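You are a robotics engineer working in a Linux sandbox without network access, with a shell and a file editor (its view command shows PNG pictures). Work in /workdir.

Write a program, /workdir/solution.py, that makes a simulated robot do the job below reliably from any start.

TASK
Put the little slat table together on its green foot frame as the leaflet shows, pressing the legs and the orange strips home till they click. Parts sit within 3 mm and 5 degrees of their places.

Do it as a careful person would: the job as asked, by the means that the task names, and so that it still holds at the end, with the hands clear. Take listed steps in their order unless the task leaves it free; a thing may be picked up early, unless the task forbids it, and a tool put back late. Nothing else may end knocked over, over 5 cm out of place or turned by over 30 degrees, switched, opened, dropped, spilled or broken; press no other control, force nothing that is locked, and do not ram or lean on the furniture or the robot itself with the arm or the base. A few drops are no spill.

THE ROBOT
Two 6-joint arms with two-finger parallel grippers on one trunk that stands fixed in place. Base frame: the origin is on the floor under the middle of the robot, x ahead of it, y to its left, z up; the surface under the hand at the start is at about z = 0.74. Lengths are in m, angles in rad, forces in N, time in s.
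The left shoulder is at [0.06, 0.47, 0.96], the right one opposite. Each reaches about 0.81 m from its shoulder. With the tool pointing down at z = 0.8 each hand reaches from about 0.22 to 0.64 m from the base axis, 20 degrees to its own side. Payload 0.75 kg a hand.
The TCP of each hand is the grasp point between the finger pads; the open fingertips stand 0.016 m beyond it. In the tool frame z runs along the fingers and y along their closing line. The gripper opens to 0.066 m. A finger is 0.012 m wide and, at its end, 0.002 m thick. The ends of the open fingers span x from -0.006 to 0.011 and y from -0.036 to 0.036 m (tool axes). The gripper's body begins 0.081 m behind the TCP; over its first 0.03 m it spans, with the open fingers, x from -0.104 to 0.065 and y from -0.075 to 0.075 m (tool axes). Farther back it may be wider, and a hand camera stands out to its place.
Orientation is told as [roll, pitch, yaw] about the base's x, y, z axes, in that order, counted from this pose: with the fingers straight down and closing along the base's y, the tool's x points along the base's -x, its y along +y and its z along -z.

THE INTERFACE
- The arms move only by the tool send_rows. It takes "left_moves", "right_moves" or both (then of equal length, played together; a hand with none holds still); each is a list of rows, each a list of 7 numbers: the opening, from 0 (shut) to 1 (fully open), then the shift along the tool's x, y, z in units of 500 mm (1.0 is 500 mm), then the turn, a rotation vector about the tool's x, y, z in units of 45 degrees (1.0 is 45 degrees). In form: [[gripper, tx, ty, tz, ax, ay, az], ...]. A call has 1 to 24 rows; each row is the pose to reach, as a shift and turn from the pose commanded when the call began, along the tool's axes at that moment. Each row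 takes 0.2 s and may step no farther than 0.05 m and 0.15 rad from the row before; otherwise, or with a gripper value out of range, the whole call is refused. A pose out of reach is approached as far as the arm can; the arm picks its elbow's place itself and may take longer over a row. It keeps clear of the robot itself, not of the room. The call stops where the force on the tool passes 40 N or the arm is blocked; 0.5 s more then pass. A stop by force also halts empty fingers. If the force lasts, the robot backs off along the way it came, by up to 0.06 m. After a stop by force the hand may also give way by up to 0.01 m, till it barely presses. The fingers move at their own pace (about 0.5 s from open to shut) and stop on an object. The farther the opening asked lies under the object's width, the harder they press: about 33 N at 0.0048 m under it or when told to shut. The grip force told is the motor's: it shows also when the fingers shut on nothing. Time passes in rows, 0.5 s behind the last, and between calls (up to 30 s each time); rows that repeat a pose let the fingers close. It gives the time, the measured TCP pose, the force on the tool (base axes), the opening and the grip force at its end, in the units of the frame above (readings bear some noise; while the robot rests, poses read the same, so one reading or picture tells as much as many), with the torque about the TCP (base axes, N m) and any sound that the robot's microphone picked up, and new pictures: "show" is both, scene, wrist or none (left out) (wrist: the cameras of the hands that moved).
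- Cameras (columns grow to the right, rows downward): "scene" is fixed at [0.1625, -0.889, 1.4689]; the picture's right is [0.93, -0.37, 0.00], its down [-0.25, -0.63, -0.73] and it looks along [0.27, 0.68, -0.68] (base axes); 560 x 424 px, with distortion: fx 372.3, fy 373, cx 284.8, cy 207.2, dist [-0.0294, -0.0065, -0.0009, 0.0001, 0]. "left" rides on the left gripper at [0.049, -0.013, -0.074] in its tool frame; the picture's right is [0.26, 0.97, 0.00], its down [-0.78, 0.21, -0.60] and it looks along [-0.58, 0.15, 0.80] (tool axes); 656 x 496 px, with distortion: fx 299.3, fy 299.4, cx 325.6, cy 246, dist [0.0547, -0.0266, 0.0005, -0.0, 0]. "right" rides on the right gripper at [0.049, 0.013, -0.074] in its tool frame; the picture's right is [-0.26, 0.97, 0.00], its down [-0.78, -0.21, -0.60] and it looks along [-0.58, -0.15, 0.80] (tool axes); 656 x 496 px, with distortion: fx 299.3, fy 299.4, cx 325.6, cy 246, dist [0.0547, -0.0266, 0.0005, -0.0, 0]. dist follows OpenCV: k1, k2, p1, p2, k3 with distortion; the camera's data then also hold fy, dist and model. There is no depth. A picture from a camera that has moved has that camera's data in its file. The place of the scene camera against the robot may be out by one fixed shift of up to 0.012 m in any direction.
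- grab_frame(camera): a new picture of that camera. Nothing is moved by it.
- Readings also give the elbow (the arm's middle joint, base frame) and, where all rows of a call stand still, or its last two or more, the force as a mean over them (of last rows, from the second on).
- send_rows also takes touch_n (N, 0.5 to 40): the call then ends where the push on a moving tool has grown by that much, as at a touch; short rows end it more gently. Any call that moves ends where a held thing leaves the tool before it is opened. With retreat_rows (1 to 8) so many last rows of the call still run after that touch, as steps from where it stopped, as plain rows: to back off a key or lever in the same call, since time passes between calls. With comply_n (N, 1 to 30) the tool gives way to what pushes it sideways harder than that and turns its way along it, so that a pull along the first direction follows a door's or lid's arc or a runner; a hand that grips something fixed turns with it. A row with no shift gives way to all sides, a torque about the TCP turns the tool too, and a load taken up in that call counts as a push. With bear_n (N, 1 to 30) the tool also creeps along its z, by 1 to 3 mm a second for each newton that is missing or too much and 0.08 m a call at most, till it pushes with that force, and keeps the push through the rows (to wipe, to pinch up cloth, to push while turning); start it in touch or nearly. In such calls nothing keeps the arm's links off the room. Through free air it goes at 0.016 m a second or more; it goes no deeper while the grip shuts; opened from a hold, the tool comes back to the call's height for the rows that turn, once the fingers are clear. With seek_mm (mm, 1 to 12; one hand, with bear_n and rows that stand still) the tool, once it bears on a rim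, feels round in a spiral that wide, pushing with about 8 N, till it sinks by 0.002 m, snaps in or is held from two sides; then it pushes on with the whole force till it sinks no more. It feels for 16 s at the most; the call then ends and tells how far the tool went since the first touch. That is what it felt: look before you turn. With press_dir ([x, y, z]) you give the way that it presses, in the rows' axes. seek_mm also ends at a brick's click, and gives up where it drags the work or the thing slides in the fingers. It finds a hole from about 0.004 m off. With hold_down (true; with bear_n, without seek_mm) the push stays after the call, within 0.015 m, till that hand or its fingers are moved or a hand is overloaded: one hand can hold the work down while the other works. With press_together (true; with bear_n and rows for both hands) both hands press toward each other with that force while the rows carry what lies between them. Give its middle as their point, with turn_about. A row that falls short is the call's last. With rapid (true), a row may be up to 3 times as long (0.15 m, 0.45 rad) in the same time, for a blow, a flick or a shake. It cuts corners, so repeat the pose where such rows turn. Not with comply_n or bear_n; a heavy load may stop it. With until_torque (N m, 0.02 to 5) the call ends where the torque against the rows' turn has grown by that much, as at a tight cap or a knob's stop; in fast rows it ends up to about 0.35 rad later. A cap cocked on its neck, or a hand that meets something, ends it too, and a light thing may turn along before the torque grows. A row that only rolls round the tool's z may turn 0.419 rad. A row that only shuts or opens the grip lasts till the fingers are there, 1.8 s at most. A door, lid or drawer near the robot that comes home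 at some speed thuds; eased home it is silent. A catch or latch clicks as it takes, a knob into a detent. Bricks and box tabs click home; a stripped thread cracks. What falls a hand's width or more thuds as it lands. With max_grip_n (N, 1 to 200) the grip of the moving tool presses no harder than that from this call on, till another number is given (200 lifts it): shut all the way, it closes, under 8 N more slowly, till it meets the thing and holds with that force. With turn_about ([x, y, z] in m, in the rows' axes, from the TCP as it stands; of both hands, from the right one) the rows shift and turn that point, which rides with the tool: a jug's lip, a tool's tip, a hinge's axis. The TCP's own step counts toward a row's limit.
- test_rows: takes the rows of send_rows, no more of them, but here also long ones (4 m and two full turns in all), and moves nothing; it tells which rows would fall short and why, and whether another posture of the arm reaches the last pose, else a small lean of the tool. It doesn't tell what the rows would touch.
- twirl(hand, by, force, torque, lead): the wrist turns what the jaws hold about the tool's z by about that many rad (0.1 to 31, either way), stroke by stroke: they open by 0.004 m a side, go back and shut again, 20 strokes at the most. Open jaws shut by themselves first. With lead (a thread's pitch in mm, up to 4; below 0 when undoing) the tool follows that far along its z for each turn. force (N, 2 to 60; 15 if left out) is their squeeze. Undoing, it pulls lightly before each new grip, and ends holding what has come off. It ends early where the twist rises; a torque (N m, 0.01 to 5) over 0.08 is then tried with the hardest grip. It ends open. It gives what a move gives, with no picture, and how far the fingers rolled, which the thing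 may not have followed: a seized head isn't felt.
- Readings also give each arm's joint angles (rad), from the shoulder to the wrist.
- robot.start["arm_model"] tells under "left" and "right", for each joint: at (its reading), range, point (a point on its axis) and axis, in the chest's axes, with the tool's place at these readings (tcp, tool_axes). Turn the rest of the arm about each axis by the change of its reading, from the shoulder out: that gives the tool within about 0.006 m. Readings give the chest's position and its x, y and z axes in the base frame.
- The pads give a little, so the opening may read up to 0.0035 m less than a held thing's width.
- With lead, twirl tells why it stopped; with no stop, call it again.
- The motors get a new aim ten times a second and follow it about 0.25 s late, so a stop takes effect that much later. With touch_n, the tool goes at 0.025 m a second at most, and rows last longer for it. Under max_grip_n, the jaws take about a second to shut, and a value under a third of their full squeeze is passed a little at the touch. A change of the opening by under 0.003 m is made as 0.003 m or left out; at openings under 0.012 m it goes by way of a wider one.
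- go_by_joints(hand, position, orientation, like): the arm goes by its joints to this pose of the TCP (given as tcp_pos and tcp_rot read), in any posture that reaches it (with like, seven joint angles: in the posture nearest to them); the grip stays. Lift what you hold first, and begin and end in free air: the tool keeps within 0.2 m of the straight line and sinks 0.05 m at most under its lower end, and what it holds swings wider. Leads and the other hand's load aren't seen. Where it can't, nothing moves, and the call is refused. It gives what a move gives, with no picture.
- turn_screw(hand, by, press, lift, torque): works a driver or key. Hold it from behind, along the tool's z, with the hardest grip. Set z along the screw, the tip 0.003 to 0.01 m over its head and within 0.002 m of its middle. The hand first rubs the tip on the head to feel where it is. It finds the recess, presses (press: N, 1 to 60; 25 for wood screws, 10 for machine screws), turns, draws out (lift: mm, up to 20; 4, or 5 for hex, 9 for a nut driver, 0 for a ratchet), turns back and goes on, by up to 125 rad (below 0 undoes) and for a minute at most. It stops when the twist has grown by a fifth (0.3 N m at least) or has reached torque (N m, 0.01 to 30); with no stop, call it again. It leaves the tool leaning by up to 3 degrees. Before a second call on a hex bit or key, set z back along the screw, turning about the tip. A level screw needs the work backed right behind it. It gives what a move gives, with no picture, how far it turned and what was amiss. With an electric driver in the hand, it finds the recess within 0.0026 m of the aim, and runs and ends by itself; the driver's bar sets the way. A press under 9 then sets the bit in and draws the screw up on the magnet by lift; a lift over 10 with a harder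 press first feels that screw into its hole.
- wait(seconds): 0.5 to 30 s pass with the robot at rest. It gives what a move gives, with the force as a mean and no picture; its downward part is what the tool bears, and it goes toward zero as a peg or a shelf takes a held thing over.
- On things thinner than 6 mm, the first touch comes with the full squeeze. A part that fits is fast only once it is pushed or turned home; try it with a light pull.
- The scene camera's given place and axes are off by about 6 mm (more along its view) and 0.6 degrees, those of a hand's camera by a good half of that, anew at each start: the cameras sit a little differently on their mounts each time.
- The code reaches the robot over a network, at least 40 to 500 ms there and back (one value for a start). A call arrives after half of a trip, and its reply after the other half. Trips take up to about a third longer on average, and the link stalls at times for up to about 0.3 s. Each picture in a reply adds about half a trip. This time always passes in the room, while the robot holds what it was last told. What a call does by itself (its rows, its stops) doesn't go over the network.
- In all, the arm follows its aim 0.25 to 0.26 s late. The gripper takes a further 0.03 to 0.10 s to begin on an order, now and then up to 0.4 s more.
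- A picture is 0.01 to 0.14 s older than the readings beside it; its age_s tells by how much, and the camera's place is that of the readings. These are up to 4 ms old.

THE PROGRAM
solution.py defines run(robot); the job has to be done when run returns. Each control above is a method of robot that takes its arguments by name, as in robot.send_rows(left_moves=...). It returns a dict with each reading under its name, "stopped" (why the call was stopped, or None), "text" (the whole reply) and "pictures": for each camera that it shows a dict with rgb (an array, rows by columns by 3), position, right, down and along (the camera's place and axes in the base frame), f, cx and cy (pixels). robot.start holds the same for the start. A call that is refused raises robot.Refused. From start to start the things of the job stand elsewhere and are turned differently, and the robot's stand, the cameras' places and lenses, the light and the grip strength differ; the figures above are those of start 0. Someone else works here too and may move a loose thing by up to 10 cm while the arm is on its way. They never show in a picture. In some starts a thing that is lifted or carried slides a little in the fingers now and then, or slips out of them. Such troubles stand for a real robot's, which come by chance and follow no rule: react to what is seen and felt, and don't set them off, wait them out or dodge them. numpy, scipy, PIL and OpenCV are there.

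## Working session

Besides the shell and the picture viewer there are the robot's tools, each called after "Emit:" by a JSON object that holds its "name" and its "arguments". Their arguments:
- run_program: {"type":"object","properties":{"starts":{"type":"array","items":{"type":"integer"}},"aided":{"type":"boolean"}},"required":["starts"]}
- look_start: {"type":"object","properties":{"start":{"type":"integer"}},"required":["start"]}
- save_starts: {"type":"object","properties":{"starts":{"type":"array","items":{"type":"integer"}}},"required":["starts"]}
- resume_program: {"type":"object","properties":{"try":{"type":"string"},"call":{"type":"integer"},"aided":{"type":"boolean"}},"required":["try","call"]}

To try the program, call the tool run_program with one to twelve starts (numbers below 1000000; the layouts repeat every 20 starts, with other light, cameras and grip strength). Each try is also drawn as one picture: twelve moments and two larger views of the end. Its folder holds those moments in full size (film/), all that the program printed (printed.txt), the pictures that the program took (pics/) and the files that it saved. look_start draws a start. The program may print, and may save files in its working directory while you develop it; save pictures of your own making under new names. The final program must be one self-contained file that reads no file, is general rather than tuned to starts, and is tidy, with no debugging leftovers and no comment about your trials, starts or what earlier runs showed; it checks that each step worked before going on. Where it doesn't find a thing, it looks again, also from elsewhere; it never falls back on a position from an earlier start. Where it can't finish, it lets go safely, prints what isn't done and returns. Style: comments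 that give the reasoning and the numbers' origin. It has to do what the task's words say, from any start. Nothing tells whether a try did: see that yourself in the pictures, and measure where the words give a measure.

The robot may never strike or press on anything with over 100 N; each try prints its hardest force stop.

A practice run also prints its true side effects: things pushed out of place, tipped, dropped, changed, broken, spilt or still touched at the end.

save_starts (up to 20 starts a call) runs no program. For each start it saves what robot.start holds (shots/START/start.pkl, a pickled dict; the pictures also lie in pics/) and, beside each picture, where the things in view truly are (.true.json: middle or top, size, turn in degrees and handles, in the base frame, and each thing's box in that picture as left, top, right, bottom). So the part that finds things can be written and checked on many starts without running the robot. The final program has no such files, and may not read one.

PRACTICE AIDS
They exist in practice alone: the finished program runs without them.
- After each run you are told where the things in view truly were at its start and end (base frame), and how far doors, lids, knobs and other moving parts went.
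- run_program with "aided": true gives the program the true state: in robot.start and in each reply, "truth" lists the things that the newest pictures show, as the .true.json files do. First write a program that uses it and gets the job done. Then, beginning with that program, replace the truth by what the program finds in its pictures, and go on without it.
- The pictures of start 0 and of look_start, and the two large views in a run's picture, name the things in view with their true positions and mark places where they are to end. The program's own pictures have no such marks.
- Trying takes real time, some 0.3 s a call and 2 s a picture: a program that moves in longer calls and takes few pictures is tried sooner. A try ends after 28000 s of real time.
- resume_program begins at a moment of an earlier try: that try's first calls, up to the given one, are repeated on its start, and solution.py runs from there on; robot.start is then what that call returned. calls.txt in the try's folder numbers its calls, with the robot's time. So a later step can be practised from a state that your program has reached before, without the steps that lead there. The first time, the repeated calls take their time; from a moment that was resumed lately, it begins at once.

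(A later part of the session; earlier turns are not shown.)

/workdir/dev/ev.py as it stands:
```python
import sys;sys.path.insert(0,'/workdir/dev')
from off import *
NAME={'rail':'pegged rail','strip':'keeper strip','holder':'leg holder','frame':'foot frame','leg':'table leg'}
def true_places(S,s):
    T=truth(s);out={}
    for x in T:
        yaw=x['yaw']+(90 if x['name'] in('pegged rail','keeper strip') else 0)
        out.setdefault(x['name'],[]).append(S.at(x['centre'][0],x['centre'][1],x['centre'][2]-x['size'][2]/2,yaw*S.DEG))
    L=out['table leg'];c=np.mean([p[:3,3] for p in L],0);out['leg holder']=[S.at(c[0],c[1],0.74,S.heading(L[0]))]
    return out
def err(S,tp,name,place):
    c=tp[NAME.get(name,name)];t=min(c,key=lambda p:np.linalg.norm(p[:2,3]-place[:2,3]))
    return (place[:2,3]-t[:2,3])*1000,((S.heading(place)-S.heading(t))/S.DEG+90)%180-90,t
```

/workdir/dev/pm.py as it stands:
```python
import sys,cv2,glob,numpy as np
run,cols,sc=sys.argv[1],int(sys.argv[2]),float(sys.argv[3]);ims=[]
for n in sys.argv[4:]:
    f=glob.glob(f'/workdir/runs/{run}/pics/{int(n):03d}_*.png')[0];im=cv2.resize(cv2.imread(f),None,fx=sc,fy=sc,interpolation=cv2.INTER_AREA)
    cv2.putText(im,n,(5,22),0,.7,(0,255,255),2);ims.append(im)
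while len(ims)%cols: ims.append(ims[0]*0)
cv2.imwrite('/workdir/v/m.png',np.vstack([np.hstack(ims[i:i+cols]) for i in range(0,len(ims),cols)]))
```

Emit:
{"name": "run_program", "arguments": {"starts": [901,902,904,907,909,911,912,915,916,917,918,919]}}

```text
start 901: the program ran to its end; ended at 810 s after 538 calls; force stops 0; side effects: none; picture: runs/046_start901/film.png
truly, at the start (base frame, m): foot frame middle [0.398, 0.109, 0.757], turned 109.0 degrees; pegged rail middle [0.368, -0.08, 0.754], turned -100.0 degrees; pegged rail middle [0.372, -0.224, 0.754], turned -84.0 degrees; dark slat middle [0.387, 0.499, 0.756], turned -6.0 degrees; pale slat middle [0.392, 0.549, 0.756], turned -6.0 degrees; pale slat middle [0.382, 0.449, 0.756], turned -6.0 degrees; pale slat middle [0.376, 0.399, 0.756], turned -6.0 degrees; pale slat middle [0.365, 0.3, 0.756], turned -6.0 degrees; dark slat middle [0.371, 0.35, 0.756], turned -6.0 degrees; table leg middle [0.587, -0.094, 0.797], turned -100.0 degrees; table leg middle [0.578, -0.143, 0.797], turned -100.0 degrees; table leg middle [0.569, -0.192, 0.797], turned -100.0 degrees; table leg middle [0.56, -0.242, 0.797], turned -100.0 degrees; keeper strip middle [0.384, -0.169, 0.746], turned -90.0 degrees; keeper strip middle [0.419, -0.402, 0.746], turned -6.0 degrees; slat rest middle [0.379, 0.424, 0.746], turned -96.0 degrees
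truly, at the end (base frame, m): foot frame middle [0.394, 0.021, 0.757], turned 150.0 degrees; pegged rail middle [0.311, 0.067, 0.856], turned -30.0 degrees; pegged rail middle [0.475, -0.027, 0.856], turned -30.0 degrees; dark slat middle [0.35, -0.053, 0.861], turned -30.0 degrees; pale slat middle [0.367, -0.024, 0.861], turned -30.0 degrees; pale slat middle [0.419, 0.064, 0.861], turned -30.0 degrees; pale slat middle [0.402, 0.034, 0.861], turned -30.0 degrees; pale slat middle [0.385, 0.006, 0.861], turned -30.0 degrees; dark slat middle [0.435, 0.094, 0.861], turned -30.0 degrees; table leg middle [0.345, 0.127, 0.803], turned -88.0 degrees; table leg middle [0.51, 0.032, 0.803], turned -121.0 degrees; keeper strip middle [0.311, 0.067, 0.871], turned -30.0 degrees; keeper strip middle [0.475, -0.027, 0.871], turned -30.0 degrees; slat rest middle [0.379, 0.424, 0.746], turned -96.0 degrees
Fitting a rail: the rail is not where it was.

start 902: the program ran to its end; ended at 676 s after 558 calls; force stops 0; side effects: none; picture: runs/046_start902/film.png
truly, at the start (base frame, m): foot frame middle [0.472, -0.014, 0.757], turned 94.0 degrees; pegged rail middle [0.393, -0.429, 0.754], turned -98.0 degrees; pegged rail middle [0.363, -0.327, 0.754], turned -93.0 degrees; dark slat middle [0.37, 0.381, 0.756], turned 6.0 degrees; pale slat middle [0.365, 0.431, 0.756], turned 6.0 degrees; pale slat middle [0.375, 0.331, 0.756], turned 6.0 degrees; pale slat middle [0.38, 0.281, 0.756], turned 6.0 degrees; pale slat middle [0.39, 0.182, 0.756], turned 6.0 degrees; dark slat middle [0.385, 0.232, 0.756], turned 6.0 degrees; table leg middle [0.566, -0.174, 0.797], turned -94.0 degrees; table leg middle [0.563, -0.224, 0.797], turned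 -94.0 degrees; table leg middle [0.559, -0.274, 0.797], turned -94.0 degrees; table leg middle [0.555, -0.323, 0.797], turned -94.0 degrees; keeper strip middle [0.291, -0.143, 0.746], turned 160.0 degrees; keeper strip middle [0.338, -0.376, 0.746], turned -89.0 degrees; slat rest middle [0.377, 0.306, 0.746], turned -84.0 degrees
truly, at the end (base frame, m): foot frame middle [0.447, -0.015, 0.757], turned 130.0 degrees; pegged rail middle [0.507, -0.089, 0.856], turned -51.0 degrees; pegged rail middle [0.386, 0.058, 0.856], turned -51.0 degrees; dark slat middle [0.512, 0.039, 0.861], turned -50.0 degrees; pale slat middle [0.433, -0.027, 0.861], turned -51.0 degrees; pale slat middle [0.486, 0.017, 0.861], turned -50.0 degrees; pale slat middle [0.407, -0.048, 0.861], turned -51.0 degrees; pale slat middle [0.46, -0.005, 0.861], turned -51.0 degrees; dark slat middle [0.381, -0.07, 0.861], turned -51.0 degrees; table leg middle [0.455, -0.132, 0.803], turned -81.0 degrees; keeper strip middle [0.386, 0.058, 0.871], turned 129.0 degrees; keeper strip middle [0.507, -0.089, 0.871], turned -50.0 degrees; slat rest middle [0.377, 0.306, 0.746], turned -84.0 degrees; leg holder middle [0.56, -0.249, 0.753], turned -95.0 degrees

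start 904: the program ran to its end; ended at 946 s after 585 calls; force stops 0; side effects: none; picture: runs/046_start904/film.png
truly, at the start (base frame, m): foot frame middle [0.469, -0.09, 0.757], turned -92.0 degrees; pegged rail middle [0.42, -0.258, 0.754], turned -90.0 degrees; pegged rail middle [0.557, -0.565, 0.754], turned 85.0 degrees; dark slat middle [0.414, 0.287, 0.756], turned 11.0 degrees; pale slat middle [0.404, 0.336, 0.756], turned 11.0 degrees; pale slat middle [0.424, 0.237, 0.756], turned 11.0 degrees; pale slat middle [0.433, 0.188, 0.756], turned 11.0 degrees; pale slat middle [0.453, 0.09, 0.756], turned 11.0 degrees; dark slat middle [0.443, 0.139, 0.756], turned 11.0 degrees; table leg middle [0.625, -0.303, 0.797], turned -86.0 degrees; table leg middle [0.629, -0.353, 0.797], turned -86.0 degrees; table leg middle [0.633, -0.402, 0.797], turned -86.0 degrees; table leg middle [0.637, -0.452, 0.797], turned -86.0 degrees; keeper strip middle [0.477, -0.356, 0.746], turned -114.0 degrees; keeper strip middle [0.451, -0.447, 0.746], turned -99.0 degrees; slat rest middle [0.428, 0.213, 0.746], turned -79.0 degrees
truly, at the end (base frame, m): foot frame middle [0.437, -0.128, 0.757], turned -61.0 degrees; pegged rail middle [0.392, -0.045, 0.856], turned -62.0 degrees; pegged rail middle [0.483, -0.211, 0.856], turned 118.0 degrees; dark slat middle [0.363, -0.168, 0.861], turned -62.0 degrees; pale slat middle [0.393, -0.152, 0.861], turned 119.0 degrees; pale slat middle [0.422, -0.136, 0.861], turned -62.0 degrees; pale slat middle [0.453, -0.119, 0.861], turned -61.0 degrees; pale slat middle [0.483, -0.103, 0.861], turned -61.0 degrees; dark slat middle [0.513, -0.087, 0.861], turned -61.0 degrees; table leg middle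 [0.423, -0.244, 0.803], turned -76.0 degrees; table leg middle [0.332, -0.077, 0.803], turned -32.0 degrees; table leg middle [0.452, -0.012, 0.803], turned -47.0 degrees; table leg middle [0.542, -0.179, 0.803], turned -75.0 degrees; keeper strip middle [0.483, -0.211, 0.871], turned 119.0 degrees; keeper strip middle [0.392, -0.045, 0.871], turned -61.0 degrees; slat rest middle [0.428, 0.213, 0.746], turned -79.0 degrees

start 907: the program ran to its end; ended at 906 s after 535 calls; force stops 0; side effects: none; picture: runs/046_start907/film.png
truly, at the start (base frame, m): foot frame middle [0.435, -0.07, 0.757], turned -90.0 degrees; pegged rail middle [0.347, -0.526, 0.754], turned -44.0 degrees; pegged rail middle [0.325, -0.307, 0.754], turned -122.0 degrees; dark slat middle [0.417, 0.287, 0.756], turned -8.0 degrees; pale slat middle [0.424, 0.336, 0.756], turned -8.0 degrees; pale slat middle [0.41, 0.237, 0.756], turned -8.0 degrees; pale slat middle [0.403, 0.188, 0.756], turned -8.0 degrees; pale slat middle [0.389, 0.089, 0.756], turned -8.0 degrees; dark slat middle [0.396, 0.139, 0.756], turned -8.0 degrees; table leg middle [0.528, -0.287, 0.797], turned -93.0 degrees; table leg middle [0.525, -0.337, 0.797], turned -93.0 degrees; table leg middle [0.522, -0.387, 0.797], turned -93.0 degrees; table leg middle [0.519, -0.437, 0.797], turned -93.0 degrees; keeper strip middle [0.518, -0.209, 0.746], turned 90.0 degrees; keeper strip middle [0.64, -0.429, 0.746], turned -151.0 degrees; leg holder middle [0.524, -0.362, 0.753], turned -93.0 degrees
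truly, at the end (base frame, m): foot frame middle [0.38, -0.106, 0.757], turned -60.0 degrees; pegged rail middle [0.331, -0.024, 0.856], turned -59.0 degrees; pegged rail middle [0.428, -0.187, 0.856], turned 120.0 degrees; dark slat middle [0.454, -0.062, 0.861], turned -59.0 degrees; pale slat middle [0.395, -0.096, 0.861], turned -59.0 degrees; pale slat middle [0.423, -0.079, 0.861], turned -59.0 degrees; pale slat middle [0.337, -0.131, 0.861], turned -59.0 degrees; pale slat middle [0.365, -0.113, 0.861], turned -59.0 degrees; dark slat middle [0.307, -0.149, 0.861], turned -59.0 degrees; table leg middle [0.369, -0.222, 0.803], turned -75.0 degrees; table leg middle [0.273, -0.058, 0.803], turned -59.0 degrees; table leg middle [0.391, 0.01, 0.803], turned -75.0 degrees; keeper strip middle [0.519, -0.546, 0.746], turned 105.0 degrees; keeper strip middle [0.64, -0.429, 0.746], turned -151.0 degrees; leg holder middle [0.522, -0.362, 0.753], turned -93.0 degrees; slat rest middle [0.407, 0.213, 0.746], turned -98.0 degrees
Fitting a pale slat: it is not right down on its seat.
Fitting a pale slat: the fingers did not close on the pale slat.
Moving the pale slat: the pale slat is not where it was.
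Giving up: the pale slat is nowhere to be seen. Not fitted: 1 x pale slat, 2 x strip.

start 909: the program ran to its end; ended at 762 s after 539 calls; force stops 0; side effects: none; picture: runs/046_start909/film.png
truly, at the start (base frame, m): foot frame middle [0.376, 0.03, 0.757], turned -114.0 degrees; pegged rail middle [0.291, -0.159, 0.754], turned -85.0 degrees; pegged rail middle [0.293, -0.26, 0.754], turned -90.0 degrees; dark slat middle [0.324, 0.408, 0.756], turned -1.0 degrees; pale slat middle [0.325, 0.458, 0.756], turned -1.0 degrees; pale slat middle [0.323, 0.358, 0.756], turned -1.0 degrees; pale slat middle [0.322, 0.308, 0.756], turned -1.0 degrees; pale slat middle [0.321, 0.208, 0.756], turned -1.0 degrees; dark slat middle [0.322, 0.258, 0.756], turned -1.0 degrees; table leg middle [0.476, -0.16, 0.797], turned -91.0 degrees; table leg middle [0.475, -0.21, 0.797], turned -91.0 degrees; table leg middle [0.474, -0.26, 0.797], turned -91.0 degrees; table leg middle [0.474, -0.31, 0.797], turned -91.0 degrees; keeper strip middle [0.291, -0.217, 0.746], turned -94.0 degrees; keeper strip middle [0.377, -0.42, 0.746], turned -107.0 degrees; slat rest middle [0.323, 0.333, 0.746], turned -91.0 degrees
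truly, at the end (base frame, m): foot frame middle [0.379, 0.014, 0.757], turned -30.0 degrees; pegged rail middle [0.462, -0.033, 0.856], turned 150.0 degrees; pegged rail middle [0.297, 0.061, 0.856], turned 150.0 degrees; dark slat middle [0.423, 0.088, 0.861], turned -30.0 degrees; pale slat middle [0.388, 0.028, 0.861], turned -30.0 degrees; pale slat middle [0.371, -0.001, 0.861], turned -30.0 degrees; pale slat middle [0.353, -0.031, 0.861], turned -30.0 degrees; pale slat middle [0.405, 0.058, 0.861], turned -29.0 degrees; dark slat middle [0.337, -0.061, 0.861], turned -30.0 degrees; table leg middle [0.496, 0.027, 0.803], turned -31.0 degrees; table leg middle [0.33, 0.12, 0.803], turned -14.0 degrees; keeper strip middle [0.297, 0.061, 0.871], turned 150.0 degrees; keeper strip middle [0.462, -0.033, 0.871], turned -30.0 degrees; slat rest middle [0.323, 0.333, 0.746], turned -91.0 degrees; leg holder middle [0.473, -0.234, 0.753], turned -91.0 degrees

start 911: the program ran to its end; ended at 736 s after 567 calls; force stops 0; side effects: none; picture: runs/046_start911/film.png
truly, at the start (base frame, m): foot frame middle [0.501, 0.023, 0.757], turned 97.0 degrees; pegged rail middle [0.414, -0.173, 0.754], turned 89.0 degrees; pegged rail middle [0.424, -0.29, 0.754], turned -108.0 degrees; dark slat middle [0.569, 0.429, 0.756], turned -3.0 degrees; pale slat middle [0.571, 0.479, 0.756], turned -3.0 degrees; pale slat middle [0.566, 0.379, 0.756], turned -3.0 degrees; pale slat middle [0.563, 0.329, 0.756], turned -3.0 degrees; pale slat middle [0.558, 0.229, 0.756], turned -3.0 degrees; dark slat middle [0.56, 0.279, 0.756], turned -3.0 degrees; table leg middle [0.611, -0.184, 0.797], turned -86.0 degrees; table leg middle [0.614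, -0.234, 0.797], turned -86.0 degrees; table leg middle [0.617, -0.284, 0.797], turned -86.0 degrees; table leg middle [0.62, -0.333, 0.797], turned -86.0 degrees; keeper strip middle [0.451, -0.123, 0.746], turned -89.0 degrees; keeper strip middle [0.445, -0.393, 0.746], turned 83.0 degrees; slat rest middle [0.564, 0.354, 0.746], turned -93.0 degrees
truly, at the end (base frame, m): foot frame middle [0.472, -0.006, 0.757], turned 151.0 degrees; pegged rail middle [0.556, -0.051, 0.856], turned 151.0 degrees; pegged rail middle [0.389, 0.039, 0.856], turned -29.0 degrees; dark slat middle [0.512, 0.068, 0.861], turned -28.0 degrees; pale slat middle [0.447, -0.051, 0.861], turned -28.0 degrees; pale slat middle [0.479, 0.008, 0.861], turned -28.0 degrees; pale slat middle [0.463, -0.022, 0.861], turned -28.0 degrees; pale slat middle [0.496, 0.038, 0.861], turned -29.0 degrees; dark slat middle [0.432, -0.08, 0.861], turned -28.0 degrees; table leg middle [0.356, -0.02, 0.803], turned -60.0 degrees; table leg middle [0.523, -0.111, 0.803], turned -86.0 degrees; table leg middle [0.421, 0.1, 0.803], turned -62.0 degrees; table leg middle [0.588, 0.009, 0.803], turned -101.0 degrees; keeper strip middle [0.556, -0.051, 0.871], turned -28.0 degrees; keeper strip middle [0.389, 0.039, 0.871], turned 151.0 degrees; slat rest middle [0.565, 0.354, 0.746], turned -93.0 degrees

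start 912: the program ran to its end; ended at 702 s after 479 calls; force stops 0; side effects: none; picture: runs/046_start912/film.png
truly, at the start (base frame, m): foot frame middle [0.492, 0.028, 0.757], turned -63.0 degrees; pegged rail middle [0.358, -0.154, 0.754], turned -90.0 degrees; pegged rail middle [0.371, -0.259, 0.754], turned -87.0 degrees; dark slat middle [0.401, 0.417, 0.756], turned -7.0 degrees; pale slat middle [0.407, 0.467, 0.756], turned -7.0 degrees; pale slat middle [0.394, 0.367, 0.756], turned -7.0 degrees; pale slat middle [0.388, 0.318, 0.756], turned -7.0 degrees; pale slat middle [0.376, 0.219, 0.756], turned -7.0 degrees; dark slat middle [0.382, 0.268, 0.756], turned -7.0 degrees; table leg middle [0.559, -0.2, 0.797], turned -97.0 degrees; table leg middle [0.553, -0.25, 0.797], turned -97.0 degrees; table leg middle [0.547, -0.299, 0.797], turned -97.0 degrees; table leg middle [0.541, -0.349, 0.797], turned -97.0 degrees; keeper strip middle [0.335, -0.199, 0.746], turned -88.0 degrees; keeper strip middle [0.428, -0.406, 0.746], turned -20.0 degrees; slat rest middle [0.391, 0.343, 0.746], turned -97.0 degrees
truly, at the end (base frame, m): foot frame middle [0.401, 0.016, 0.757], turned -31.0 degrees; pegged rail middle [0.483, -0.033, 0.856], turned -31.0 degrees; pegged rail middle [0.319, 0.063, 0.856], turned -31.0 degrees; dark slat middle [0.357, -0.058, 0.861], turned -30.0 degrees; pale slat middle [0.375, -0.028, 0.861], turned -31.0 degrees; pale slat middle [0.41, 0.03, 0.861], turned -31.0 degrees; pale slat middle [0.392, 0.001, 0.861], turned -31.0 degrees; pale slat middle [0.428, 0.058, 0.861], turned -31.0 degrees; dark slat middle [0.445, 0.088, 0.861], turned -31.0 degrees; table leg middle [0.517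, 0.025, 0.803], turned -33.0 degrees; table leg middle [0.354, 0.123, 0.803], turned -88.0 degrees; keeper strip middle [0.319, 0.063, 0.872], turned -31.0 degrees; keeper strip middle [0.483, -0.033, 0.871], turned -31.0 degrees; slat rest middle [0.391, 0.343, 0.746], turned -97.0 degrees; leg holder middle [0.548, -0.276, 0.753], turned -95.0 degrees
Moving the foot frame: the foot frame is not where it was.

start 915: the program ran to its end; ended at 971 s after 595 calls; force stops 0; side effects: none; picture: runs/046_start915/film.png
truly, at the start (base frame, m): foot frame middle [0.456, -0.009, 0.757], turned -177.0 degrees; pegged rail middle [0.245, -0.082, 0.754], turned 37.0 degrees; pegged rail middle [0.557, -0.321, 0.754], turned -3.0 degrees; dark slat middle [0.341, 0.371, 0.756], turned 13.0 degrees; pale slat middle [0.33, 0.42, 0.756], turned 13.0 degrees; pale slat middle [0.352, 0.322, 0.756], turned 13.0 degrees; pale slat middle [0.363, 0.273, 0.756], turned 13.0 degrees; pale slat middle [0.385, 0.176, 0.756], turned 13.0 degrees; dark slat middle [0.374, 0.225, 0.756], turned 13.0 degrees; table leg middle [0.488, -0.181, 0.797], turned -88.0 degrees; table leg middle [0.489, -0.231, 0.797], turned -88.0 degrees; table leg middle [0.49, -0.281, 0.797], turned -88.0 degrees; table leg middle [0.492, -0.331, 0.797], turned -88.0 degrees; keeper strip middle [0.323, -0.221, 0.746], turned -83.0 degrees; keeper strip middle [0.281, -0.384, 0.746], turned -113.0 degrees; slat rest middle [0.357, 0.298, 0.746], turned -77.0 degrees
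truly, at the end (base frame, m): foot frame middle [0.432, 0.001, 0.757], turned 130.0 degrees; pegged rail middle [0.371, 0.073, 0.856], turned -50.0 degrees; pegged rail middle [0.494, -0.072, 0.856], turned -50.0 degrees; dark slat middle [0.497, 0.055, 0.861], turned -50.0 degrees; pale slat middle [0.419, -0.011, 0.861], turned -50.0 degrees; pale slat middle [0.472, 0.034, 0.861], turned -50.0 degrees; pale slat middle [0.393, -0.032, 0.861], turned -50.0 degrees; pale slat middle [0.446, 0.011, 0.861], turned -49.0 degrees; dark slat middle [0.367, -0.054, 0.861], turned -50.0 degrees; table leg middle [0.422, 0.117, 0.803], turned -20.0 degrees; table leg middle [0.545, -0.028, 0.803], turned -37.0 degrees; table leg middle [0.441, -0.116, 0.803], turned -81.0 degrees; table leg middle [0.318, 0.029, 0.803], turned -64.0 degrees; keeper strip middle [0.371, 0.073, 0.871], turned -50.0 degrees; keeper strip middle [0.518, -0.095, 0.749], turned -52.0 degrees; slat rest middle [0.357, 0.298, 0.746], turned -77.0 degrees
Fitting a strip: it is not right down on its seat.
Fitting a strip: the right arm stopped: stopped in row 7 (right hand): the held thing left the tool; the commanded pose is now the measured one.
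Giving up: the strip is nowhere to be seen. Not fitted: 1 x strip.

start 916: the program ran to its end; ended at 996 s after 577 calls; force stops 0; side effects: none; picture: runs/046_start916/film.png
truly, at the start (base frame, m): foot frame middle [0.303, -0.068, 0.757], turned 180.0 degrees; pegged rail middle [0.374, -0.213, 0.754], turned -90.0 degrees; pegged rail middle [0.337, -0.318, 0.754], turned -97.0 degrees; dark slat middle [0.365, 0.321, 0.756], turned -11.0 degrees; pale slat middle [0.374, 0.37, 0.756], turned -11.0 degrees; pale slat middle [0.356, 0.272, 0.756], turned -11.0 degrees; pale slat middle [0.346, 0.223, 0.756], turned -11.0 degrees; pale slat middle [0.328, 0.125, 0.756], turned -11.0 degrees; dark slat middle [0.337, 0.174, 0.756], turned -11.0 degrees; table leg middle [0.529, -0.129, 0.797], turned -87.0 degrees; table leg middle [0.532, -0.178, 0.797], turned -87.0 degrees; table leg middle [0.535, -0.228, 0.797], turned -87.0 degrees; table leg middle [0.537, -0.278, 0.797], turned -87.0 degrees; keeper strip middle [0.315, -0.265, 0.746], turned -91.0 degrees; keeper strip middle [0.401, -0.468, 0.746], turned -65.0 degrees; slat rest middle [0.351, 0.248, 0.746], turned -101.0 degrees
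truly, at the end (base frame, m): foot frame middle [0.336, -0.066, 0.757], turned -71.0 degrees; pegged rail middle [0.306, 0.024, 0.856], turned -71.0 degrees; pegged rail middle [0.367, -0.155, 0.856], turned -71.0 degrees; dark slat middle [0.417, -0.038, 0.861], turned -71.0 degrees; pale slat middle [0.385, -0.05, 0.861], turned -71.0 degrees; pale slat middle [0.353, -0.06, 0.861], turned -71.0 degrees; pale slat middle [0.321, -0.071, 0.861], turned -71.0 degrees; pale slat middle [0.288, -0.082, 0.861], turned -71.0 degrees; dark slat middle [0.255, -0.093, 0.861], turned -71.0 degrees; table leg middle [0.302, -0.178, 0.803], turned -85.0 degrees; table leg middle [0.431, -0.134, 0.803], turned -102.0 degrees; table leg middle [0.241, 0.002, 0.803], turned -41.0 degrees; keeper strip middle [0.367, -0.155, 0.871], turned 109.0 degrees; keeper strip middle [0.306, 0.024, 0.871], turned -71.0 degrees; slat rest middle [0.351, 0.248, 0.746], turned -101.0 degrees; leg holder middle [0.53, -0.205, 0.753], turned -87.0 degrees
Moving the rail: the rail is not where it was.

start 917: the program ran to its end; ended at 662 s after 521 calls; force stops 0; side effects: none; picture: runs/046_start917/film.png
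truly, at the start (base frame, m): foot frame middle [0.412, -0.018, 0.757], turned 20.0 degrees; pegged rail middle [0.288, -0.207, 0.754], turned -101.0 degrees; pegged rail middle [0.3, -0.353, 0.754], turned -97.0 degrees; dark slat middle [0.436, 0.373, 0.756], turned -11.0 degrees; pale slat middle [0.445, 0.422, 0.756], turned -11.0 degrees; pale slat middle [0.427, 0.323, 0.756], turned -11.0 degrees; pale slat middle [0.417, 0.274, 0.756], turned -11.0 degrees; pale slat middle [0.398, 0.176, 0.756], turned -11.0 degrees; dark slat middle [0.408, 0.225, 0.756], turned -11.0 degrees; table leg middle [0.541, -0.211, 0.797], turned -99.0 degrees; table leg middle [0.533, -0.26, 0.797], turned -99.0 degrees; table leg middle [0.525, -0.31, 0.797], turned -99.0 degrees; table leg middle [0.517, -0.359, 0.797], turned -99.0 degrees; keeper strip middle [0.341, -0.274, 0.746], turned -89.0 degrees; keeper strip middle [0.312, -0.471, 0.746], turned 71.0 degrees; leg holder middle [0.529, -0.285, 0.753], turned -99.0 degrees
truly, at the end (base frame, m): foot frame middle [0.357, -0.017, 0.757], turned -30.0 degrees; pegged rail middle [0.439, -0.065, 0.856], turned 150.0 degrees; pegged rail middle [0.274, 0.03, 0.856], turned -30.0 degrees; dark slat middle [0.4, 0.056, 0.861], turned -30.0 degrees; pale slat middle [0.331, -0.063, 0.861], turned -30.0 degrees; pale slat middle [0.366, -0.003, 0.861], turned -30.0 degrees; pale slat middle [0.348, -0.031, 0.861], turned -30.0 degrees; pale slat middle [0.383, 0.027, 0.861], turned 150.0 degrees; dark slat middle [0.314, -0.091, 0.861], turned -30.0 degrees; table leg middle [0.308, 0.09, 0.803], turned -74.0 degrees; table leg middle [0.473, -0.005, 0.803], turned -91.0 degrees; keeper strip middle [0.439, -0.065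, 0.871], turned -30.0 degrees; keeper strip middle [0.274, 0.03, 0.872], turned 150.0 degrees; slat rest middle [0.422, 0.299, 0.746], turned -101.0 degrees; leg holder middle [0.528, -0.285, 0.753], turned -99.0 degrees

start 918: the program ran to its end; ended at 835 s after 512 calls; force stops 0; side effects: none; picture: runs/046_start918/film.png
truly, at the start (base frame, m): foot frame middle [0.382, -0.126, 0.757], turned -99.0 degrees; pegged rail middle [0.279, -0.36, 0.754], turned -88.0 degrees; pegged rail middle [0.304, -0.433, 0.754], turned -90.0 degrees; dark slat middle [0.409, 0.275, 0.756], turned -13.0 degrees; pale slat middle [0.42, 0.324, 0.756], turned -13.0 degrees; pale slat middle [0.397, 0.227, 0.756], turned -13.0 degrees; pale slat middle [0.386, 0.178, 0.756], turned -13.0 degrees; pale slat middle [0.363, 0.081, 0.756], turned -13.0 degrees; dark slat middle [0.374, 0.129, 0.756], turned -13.0 degrees; table leg middle [0.478, -0.306, 0.797], turned -85.0 degrees; table leg middle [0.482, -0.356, 0.797], turned -85.0 degrees; table leg middle [0.486, -0.406, 0.797], turned -85.0 degrees; table leg middle [0.49, -0.456, 0.797], turned -85.0 degrees; keeper strip middle [0.314, -0.56, 0.746], turned 80.0 degrees; keeper strip middle [0.261, -0.495, 0.746], turned -97.0 degrees; slat rest middle [0.392, 0.202, 0.746], turned -103.0 degrees
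truly, at the end (base frame, m): foot frame middle [0.337, -0.116, 0.757], turned -71.0 degrees; pegged rail middle [0.368, -0.206, 0.856], turned -71.0 degrees; pegged rail middle [0.306, -0.026, 0.856], turned -71.0 degrees; dark slat middle [0.257, -0.144, 0.861], turned -71.0 degrees; pale slat middle [0.289, -0.132, 0.861], turned -71.0 degrees; pale slat middle [0.354, -0.111, 0.861], turned -71.0 degrees; pale slat middle [0.385, -0.099, 0.861], turned -71.0 degrees; pale slat middle [0.322, -0.121, 0.861], turned -71.0 degrees; dark slat middle [0.418, -0.088, 0.861], turned -71.0 degrees; table leg middle [0.304, -0.228, 0.803], turned -54.0 degrees; table leg middle [0.242, -0.048, 0.803], turned -41.0 degrees; table leg middle [0.433, -0.183, 0.803], turned -101.0 degrees; keeper strip middle [0.368, -0.206, 0.871], turned 109.0 degrees; keeper strip middle [0.306, -0.026, 0.871], turned -71.0 degrees; leg holder middle [0.482, -0.381, 0.753], turned -86.0 degrees; slat rest middle [0.392, 0.202, 0.746], turned -103.0 degrees

start 919: the program ran to its end; ended at 729 s after 524 calls; force stops 0; side effects: none; picture: runs/046_start919/film.png
truly, at the start (base frame, m): foot frame middle [0.414, 0.071, 0.757], turned -80.0 degrees; pegged rail middle [0.322, -0.111, 0.754], turned -83.0 degrees; pegged rail middle [0.337, -0.249, 0.754], turned -83.0 degrees; dark slat middle [0.329, 0.462, 0.756], turned 4.0 degrees; pale slat middle [0.326, 0.512, 0.756], turned 4.0 degrees; pale slat middle [0.332, 0.412, 0.756], turned 4.0 degrees; pale slat middle [0.335, 0.363, 0.756], turned 4.0 degrees; pale slat middle [0.342, 0.263, 0.756], turned 4.0 degrees; dark slat middle [0.338, 0.313, 0.756], turned 4.0 degrees; table leg middle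 [0.515, -0.133, 0.797], turned -86.0 degrees; table leg middle [0.519, -0.183, 0.797], turned -86.0 degrees; table leg middle [0.523, -0.232, 0.797], turned -86.0 degrees; table leg middle [0.526, -0.282, 0.797], turned -86.0 degrees; keeper strip middle [0.275, -0.188, 0.746], turned -91.0 degrees; keeper strip middle [0.341, -0.379, 0.746], turned -121.0 degrees; slat rest middle [0.334, 0.387, 0.746], turned -86.0 degrees
truly, at the end (base frame, m): foot frame middle [0.344, 0.061, 0.757], turned -21.0 degrees; pegged rail middle [0.255, 0.094, 0.856], turned -21.0 degrees; pegged rail middle [0.432, 0.026, 0.856], turned -21.0 degrees; dark slat middle [0.375, 0.139, 0.861], turned -20.0 degrees; pale slat middle [0.35, 0.075, 0.861], turned -21.0 degrees; pale slat middle [0.338, 0.045, 0.861], turned -21.0 degrees; pale slat middle [0.325, 0.012, 0.861], turned -21.0 degrees; pale slat middle [0.362, 0.107, 0.861], turned 159.0 degrees; dark slat middle [0.313, -0.02, 0.861], turned -21.0 degrees; table leg middle [0.457, 0.091, 0.803], turned -22.0 degrees; table leg middle [0.279, 0.158, 0.803], turned -6.0 degrees; keeper strip middle [0.255, 0.094, 0.872], turned 159.0 degrees; keeper strip middle [0.432, 0.026, 0.871], turned -21.0 degrees; slat rest middle [0.334, 0.387, 0.746], turned -86.0 degrees; leg holder middle [0.518, -0.209, 0.753], turned -86.0 degrees
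Fitting a strip: the right arm stopped: stopped in row 1 (right hand): the held thing left the tool; the commanded pose is now the measured one.
```

```bash
cd /workdir; ls runs/046_start907; ls runs/046_start907/pics | tail -80 | grep png | tr '\n' ' '; echo; tail -75 runs/046_start907/calls.txt | cut -c1-170; cat dev/offpics.py
```

```text
calls.txt
film
film.png
pics
printed.txt
solution.py
436_left.png 438_left.png 440_left.png 445_left.png 448_left.png 454_left.png 458_left.png 460_left.png 462_left.png 464_left.png 470_left.png 477_left.png 490_left.png 493_left.png 495_left.png 501_left.png 504_left.png 508_left.png 520_left.png 522_left.png 524_left.png 527_left.png 540_left.png 543_left.png 545_left.png 547_left.png 550_left.png 552_left.png 555_right.png 560_right.png 562_right.png 564_right.png 566_right.png 568_right.png 570_right.png 573_right.png 575_right.png 578_right.png 581_right.png 583_right.png 
461 660.4 s send_rows
462 661.6 s send_rows
463 662.7 s send_rows
464 663.0 s grab_frame
465 664.6 s send_rows
466 666.5 s send_rows
467 667.5 s send_rows
468 668.8 s send_rows
469 669.8 s send_rows
470 670.7 s send_rows
471 672.9 s send_rows
472 674.0 s send_rows
473 675.6 s send_rows
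474 677.0 s send_rows
475 677.2 s grab_frame
476 679.9 s send_rows
477 680.1 s grab_frame
478 681.5 s send_rows
479 681.8 s grab_frame
480 683.2 s send_rows
481 684.6 s send_rows
482 684.8 s grab_frame
483 686.0 s send_rows
484 687.0 s send_rows
485 688.0 s send_rows
486 688.9 s send_rows
487 689.9 s send_rows
488 690.8 s send_rows
489 692.0 s send_rows
490 693.0 s send_rows
491 694.1 s send_rows
492 695.3 s send_rows
493 696.6 s send_rows
494 698.4 s send_rows
495 698.6 s grab_frame
496 714.7 s send_rows
497 714.9 s grab_frame
498 731.7 s send_rows
499 731.9 s grab_frame
500 747.4 s send_rows
501 747.7 s grab_frame
502 766.6 s send_rows
503 766.9 s grab_frame
504 784.5 s send_rows
505 784.7 s grab_frame
506 801.4 s send_rows
507 804.8 s send_rows
508 805.0 s grab_frame
509 806.5 s send_rows
510 807.6 s send_rows
511 810.2 s send_rows
512 810.4 s grab_frame
513 815.2 s send_rows
514 815.5 s grab_frame
515 822.2 s send_rows
516 822.4 s grab_frame
517 829.1 s send_rows
518 829.4 s grab_frame
519 838.1 s send_rows
520 838.4 s grab_frame
521 848.0 s send_rows
522 848.2 s grab_frame
523 860.0 s send_rows
524 860.3 s grab_frame
525 873.5 s send_rows
526 873.8 s grab_frame
527 879.5 s send_rows
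528 881.8 s send_rows
529 882.0 s grab_frame
530 891.2 s send_rows
531 894.0 s send_rows
532 894.2 s grab_frame
533 898.0 s send_rows
534 898.2 s grab_frame
535 906.4 s send_rows
"""the survey of a try, rebuilt from its saved pictures"""
from ev import *
def picture_of(S,arm,f,eye0):
    d=json.load(open(f[:-4]+'.json'));d['rgb']=np.clip(cv2.imread(f)[:,:,::-1]*float(os.environ.get('GAIN',1)),0,255)
    R=S.Rotation.from_matrix(np.array([d['right'],d['down'],d['along']]).T).as_matrix()
    p=S.Picture(d);p.arm,p.q,p.width=arm,S.backward(arm.shoulder,S.pose(R,d['position'])@S.inverse(eye0)),0.066;p.file=f
    return arm.mask(p)
def fresh(S):
    class Rb: start=pickle.load(open('/workdir/shots/0/start.pkl','rb'))
    return S.Job(Rb())
def survey(S,run):
    """job and its survey pictures (cached calibration)"""
    job=fresh(S);eye0={a.side:a.eye for a in job.arms};cache=f'/workdir/v/survey/{run}.pkl';os.makedirs('/workdir/v/survey',exist_ok=True)
    files={s:sorted(glob.glob(f'/workdir/runs/{run}/pics/*_{s}.png'))[1:] for s in('left','right')}
    job.more=lambda side,a,b:[picture_of(S,getattr(job,side),f,eye0[side]) for f in files[side][a:b]]
    if os.path.exists(cache):
        c=pickle.load(open(cache,'rb'))
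        for a in job.arms: a.eye,a.errors=c[a.side]
        job.frame.place=c['frame'];return job,[picture_of(S,getattr(job,s),f,eye0[s]) for s,f in c['files']]
    for a in job.arms:
        it=iter(files[a.side]);a.travel=lambda *x:None;a.picture=(lambda a,it:lambda:picture_of(S,a,next(it),eye0[a.side]))(a,it)
    pics=job.survey(job.right)+job.survey(job.left)
    pickle.dump({**{a.side:(a.eye,a.errors) for a in job.arms},'frame':job.frame.place,'files':[(p.arm.side,p.file) for p in pics]},open(cache,'wb'))
    return job,pics
RUNS=sorted(os.path.basename(d) for p in ('020_*','022_*','023_*','030_*') for d in glob.glob('/workdir/runs/'+p))
```

```bash
cd /workdir; awk '$4=="grab_frame"{printf "%s:%s ",$1,$2}' runs/046_start907/calls.txt | tr ' ' '\n' | tail -42 | tr '\n' ' '; echo; python dev/pm.py 046_start907 4 0.7 460 462 464 470 477 490 493 495 501 504 508 520 522 524 527 540
```

```text
388:571.8 392:576.2 394:580.8 396:582.5 398:584.2 403:592.9 406:596.5 411:601.5 415:605.5 417:611.7 419:613.4 421:615.0 427:626.4 433:632.5 446:645.3 449:648.0 451:650.0 457:656.0 460:658.6 464:663.0 475:677.2 477:680.1 479:681.8 482:684.8 495:698.6 497:714.9 499:731.9 501:747.7 503:766.9 505:784.7 508:805.0 512:810.4 514:815.5 516:822.4 518:829.4 520:838.4 522:848.2 524:860.3 526:873.8 529:882.0 532:894.2 534:898.2 
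```

View /workdir/v/m.png

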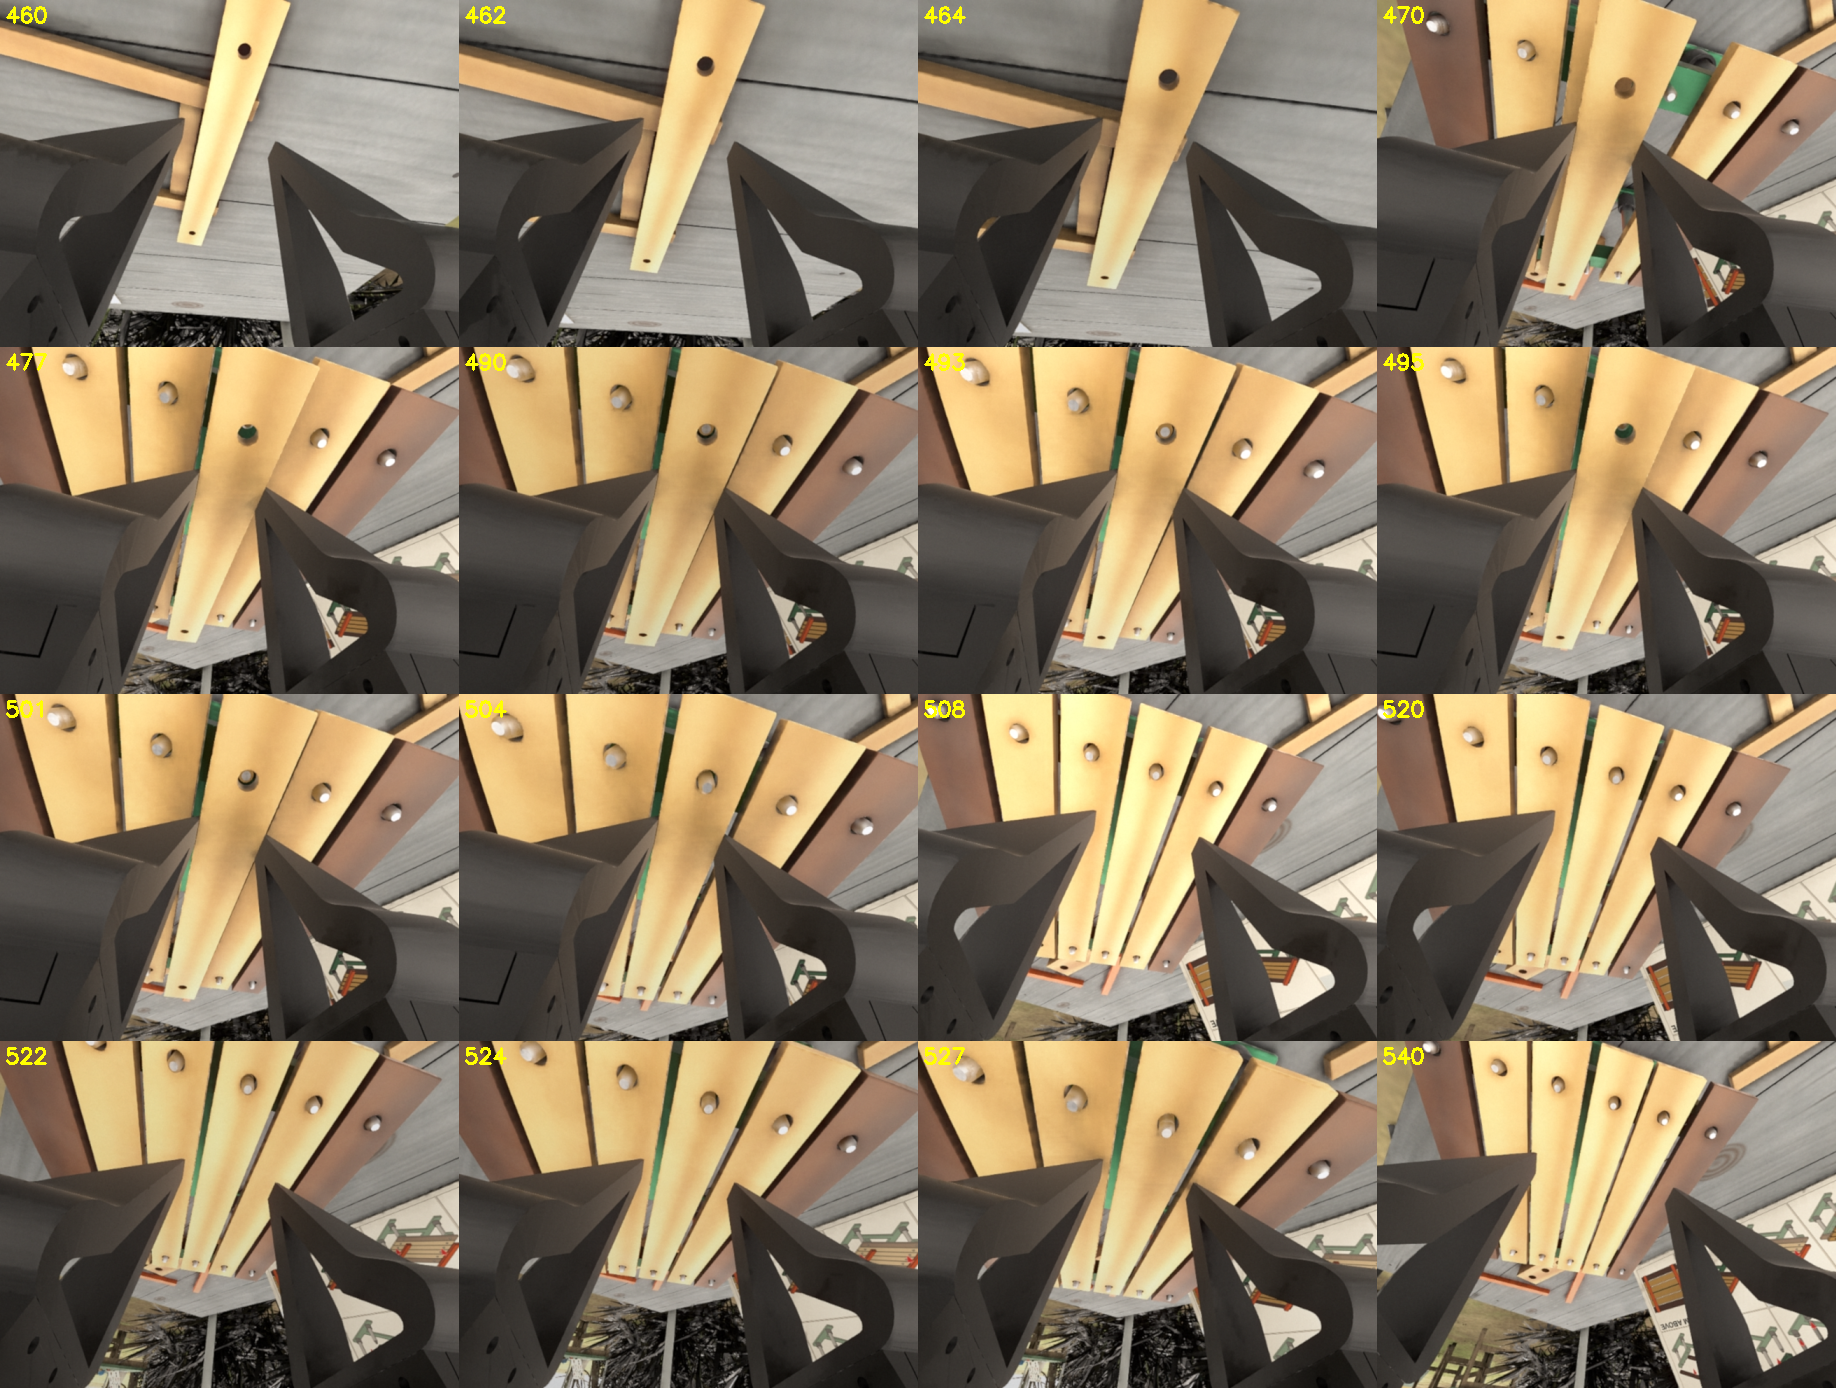

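```bash
cd /workdir; cat dev/ev.py; cat dev/t_sits.py | head -40; sed -n '/def mask/,/def find_eye/p' dev/p/e_arm.py; ls runs/046_start915/pics | grep png | tail -42 | tr '\n' ' '
```

```text
import sys;sys.path.insert(0,'/workdir/dev')
from off import *
NAME={'rail':'pegged rail','strip':'keeper strip','holder':'leg holder','frame':'foot frame','leg':'table leg'}
def true_places(S,s):
    T=truth(s);out={}
    for x in T:
        yaw=x['yaw']+(90 if x['name'] in('pegged rail','keeper strip') else 0)
        out.setdefault(x['name'],[]).append(S.at(x['centre'][0],x['centre'][1],x['centre'][2]-x['size'][2]/2,yaw*S.DEG))
    L=out['table leg'];c=np.mean([p[:3,3] for p in L],0);out['leg holder']=[S.at(c[0],c[1],0.74,S.heading(L[0]))]
    return out
def err(S,tp,name,place):
    c=tp[NAME.get(name,name)];t=min(c,key=lambda p:np.linalg.norm(p[:2,3]-place[:2,3]))
    return (place[:2,3]-t[:2,3])*1000,((S.heading(place)-S.heading(t))/S.DEG+90)%180-90,t
import sys,time;sys.path.insert(0,'/workdir/dev')
from offpics import *
S=load('/workdir/v/off0');np.set_printoptions(precision=1,suppress=True);at=S.at;DEG=S.DEG;MM=S.MM
def case(run,frame,nums,seat_i,width=0.038):
    job,_=survey(S,run);arm=job.right;eye0=fresh(S).right.eye
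    job.built=[(k,s) for k,seats in S.STEPS[:4] for s in seats]
    for n in nums:
        job.frame.place=at(*frame[:2],S.TABLE,frame[2]*DEG)
        pic=picture_of(S,arm,f'/workdir/runs/{run}/pics/{n}_right.png',eye0);pic.width=width;arm.mask(pic)
        cam=arm.camera(pic)
        seat=min(S.STEPS[4][1],key=lambda s:np.linalg.norm((job.frame.place@s)[:2,3]-cam[:2,3]))
        job.look_at_base(pic,job.frame,job.assembly(),S.STRIPS,job.frame.place@seat,(8,24),S.LYING)
        th=S.Thing(S.STRIPS,job.frame.place@seat);arm.grip=lambda *a:None;arm.picture=lambda:pic
        S.log(n,job.sits(arm,th,seat,8*MM))
S.REC.append(('grab_frame',0,0))
if __name__=='__main__':
    case('030_start515',(.431,.005,130),(521,571,573,577),0)
    print(open('/workdir/v/off0/log.txt').read())
    def mask(self, picture):
        picture.covered[:] = 0
        for body, side in itertools.product(FINGER_BODIES, (-1, 1)):
            picture.cover(carry(inverse(self.eye), (body + [0, picture.width / 2, 0]) * [1, side, 1]))
        return picture

    def camera(self, picture):
        return self.tool(picture.q) @ self.eye

    def viewpoint(self, point, yaw, tilt, distance, ahead=20 * DEG):
        """The tool pose that shows the point `ahead` of the fingers' direction. Up to about
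        24 degrees the picture is free of the fingers."""
        seen = self.eye[:3, 3] * [1, 0, 1] + distance * np.array([-np.sin(ahead), 0, np.cos(ahead)])
        return tool_at(point, yaw, tilt) @ at(*-seen)

    def bearing(self, point):
        return np.arctan2(point[1] - self.shoulder[1], point[0] - self.shoulder[0])

    def find_eye(self, pictures):
410_left.png 412_left.png 414_left.png 417_left.png 431_left.png 439_left.png 445_left.png 449_left.png 451_left.png 453_left.png 455_left.png 469_left.png 472_left.png 480_left.png 484_left.png 487_right.png 489_right.png 491_right.png 497_right.png 500_right.png 513_right.png 517_right.png 530_right.png 532_right.png 534_right.png 540_right.png 544_right.png 550_right.png 554_right.png 595_right.png 597_right.png 607_right.png 620_right.png 627_right.png 629_right.png 632_right.png 634_right.png 636_right.png 639_right.png 641_right.png 643_right.png 645_right.png 
```

```bash
cd /workdir; python dev/pm.py 046_start915 4 0.7 530 532 534 540 544 550 554 595 597 607 620 627 629 632 634 636; awk 'NR>=478 && NR<=575{printf "%s:%s%s ",$1,$2,substr($4,1,1)}' runs/046_start915/calls.txt
```

```text
478:686.8s 479:687.8s 480:692.0s 481:693.3s 482:698.9s 483:700.7s 484:701.0g 485:702.4s 486:702.6g 487:704.1s 488:704.3g 489:705.5s 490:706.6s 491:708.2s 492:713.8s 493:715.0s 494:715.3g 495:717.4s 496:718.6s 497:719.5s 498:719.8g 499:721.4s 500:722.3s 501:723.4s 502:724.3s 503:724.5g 504:726.1s 505:727.5s 506:728.6s 507:728.9g 508:730.6s 509:732.1s 510:733.9s 511:734.8s 512:736.0s 513:736.9s 514:738.0s 515:738.9s 516:739.9s 517:740.9s 518:746.5s 519:747.7s 520:748.6s 521:750.2s 522:751.5s 523:752.5s 524:753.5s 525:754.5s 526:755.4s 527:756.3s 528:757.3s 529:758.3s 530:763.2s 531:764.4s 532:765.3s 533:766.9s 534:767.9s 535:769.2s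 536:770.2s 537:771.3s 538:772.3s 539:773.3s 540:774.2s 541:775.1s 542:776.1s 543:782.2s 544:783.8s 545:785.5s 546:788.5s 547:788.9g 548:790.7s 549:790.9g 550:792.3s 551:793.3s 552:794.2s 553:795.2s 554:796.3s 555:797.3s 556:798.2s 557:799.5s 558:801.5s 559:801.8g 560:803.0s 561:804.0s 562:805.0s 563:806.0s 564:807.1s 565:808.3s 566:809.2s 567:810.1s 568:811.3s 569:813.3s 570:815.1s 571:815.4g 572:818.0s 573:819.2s 574:820.4s 575:821.9s 
```

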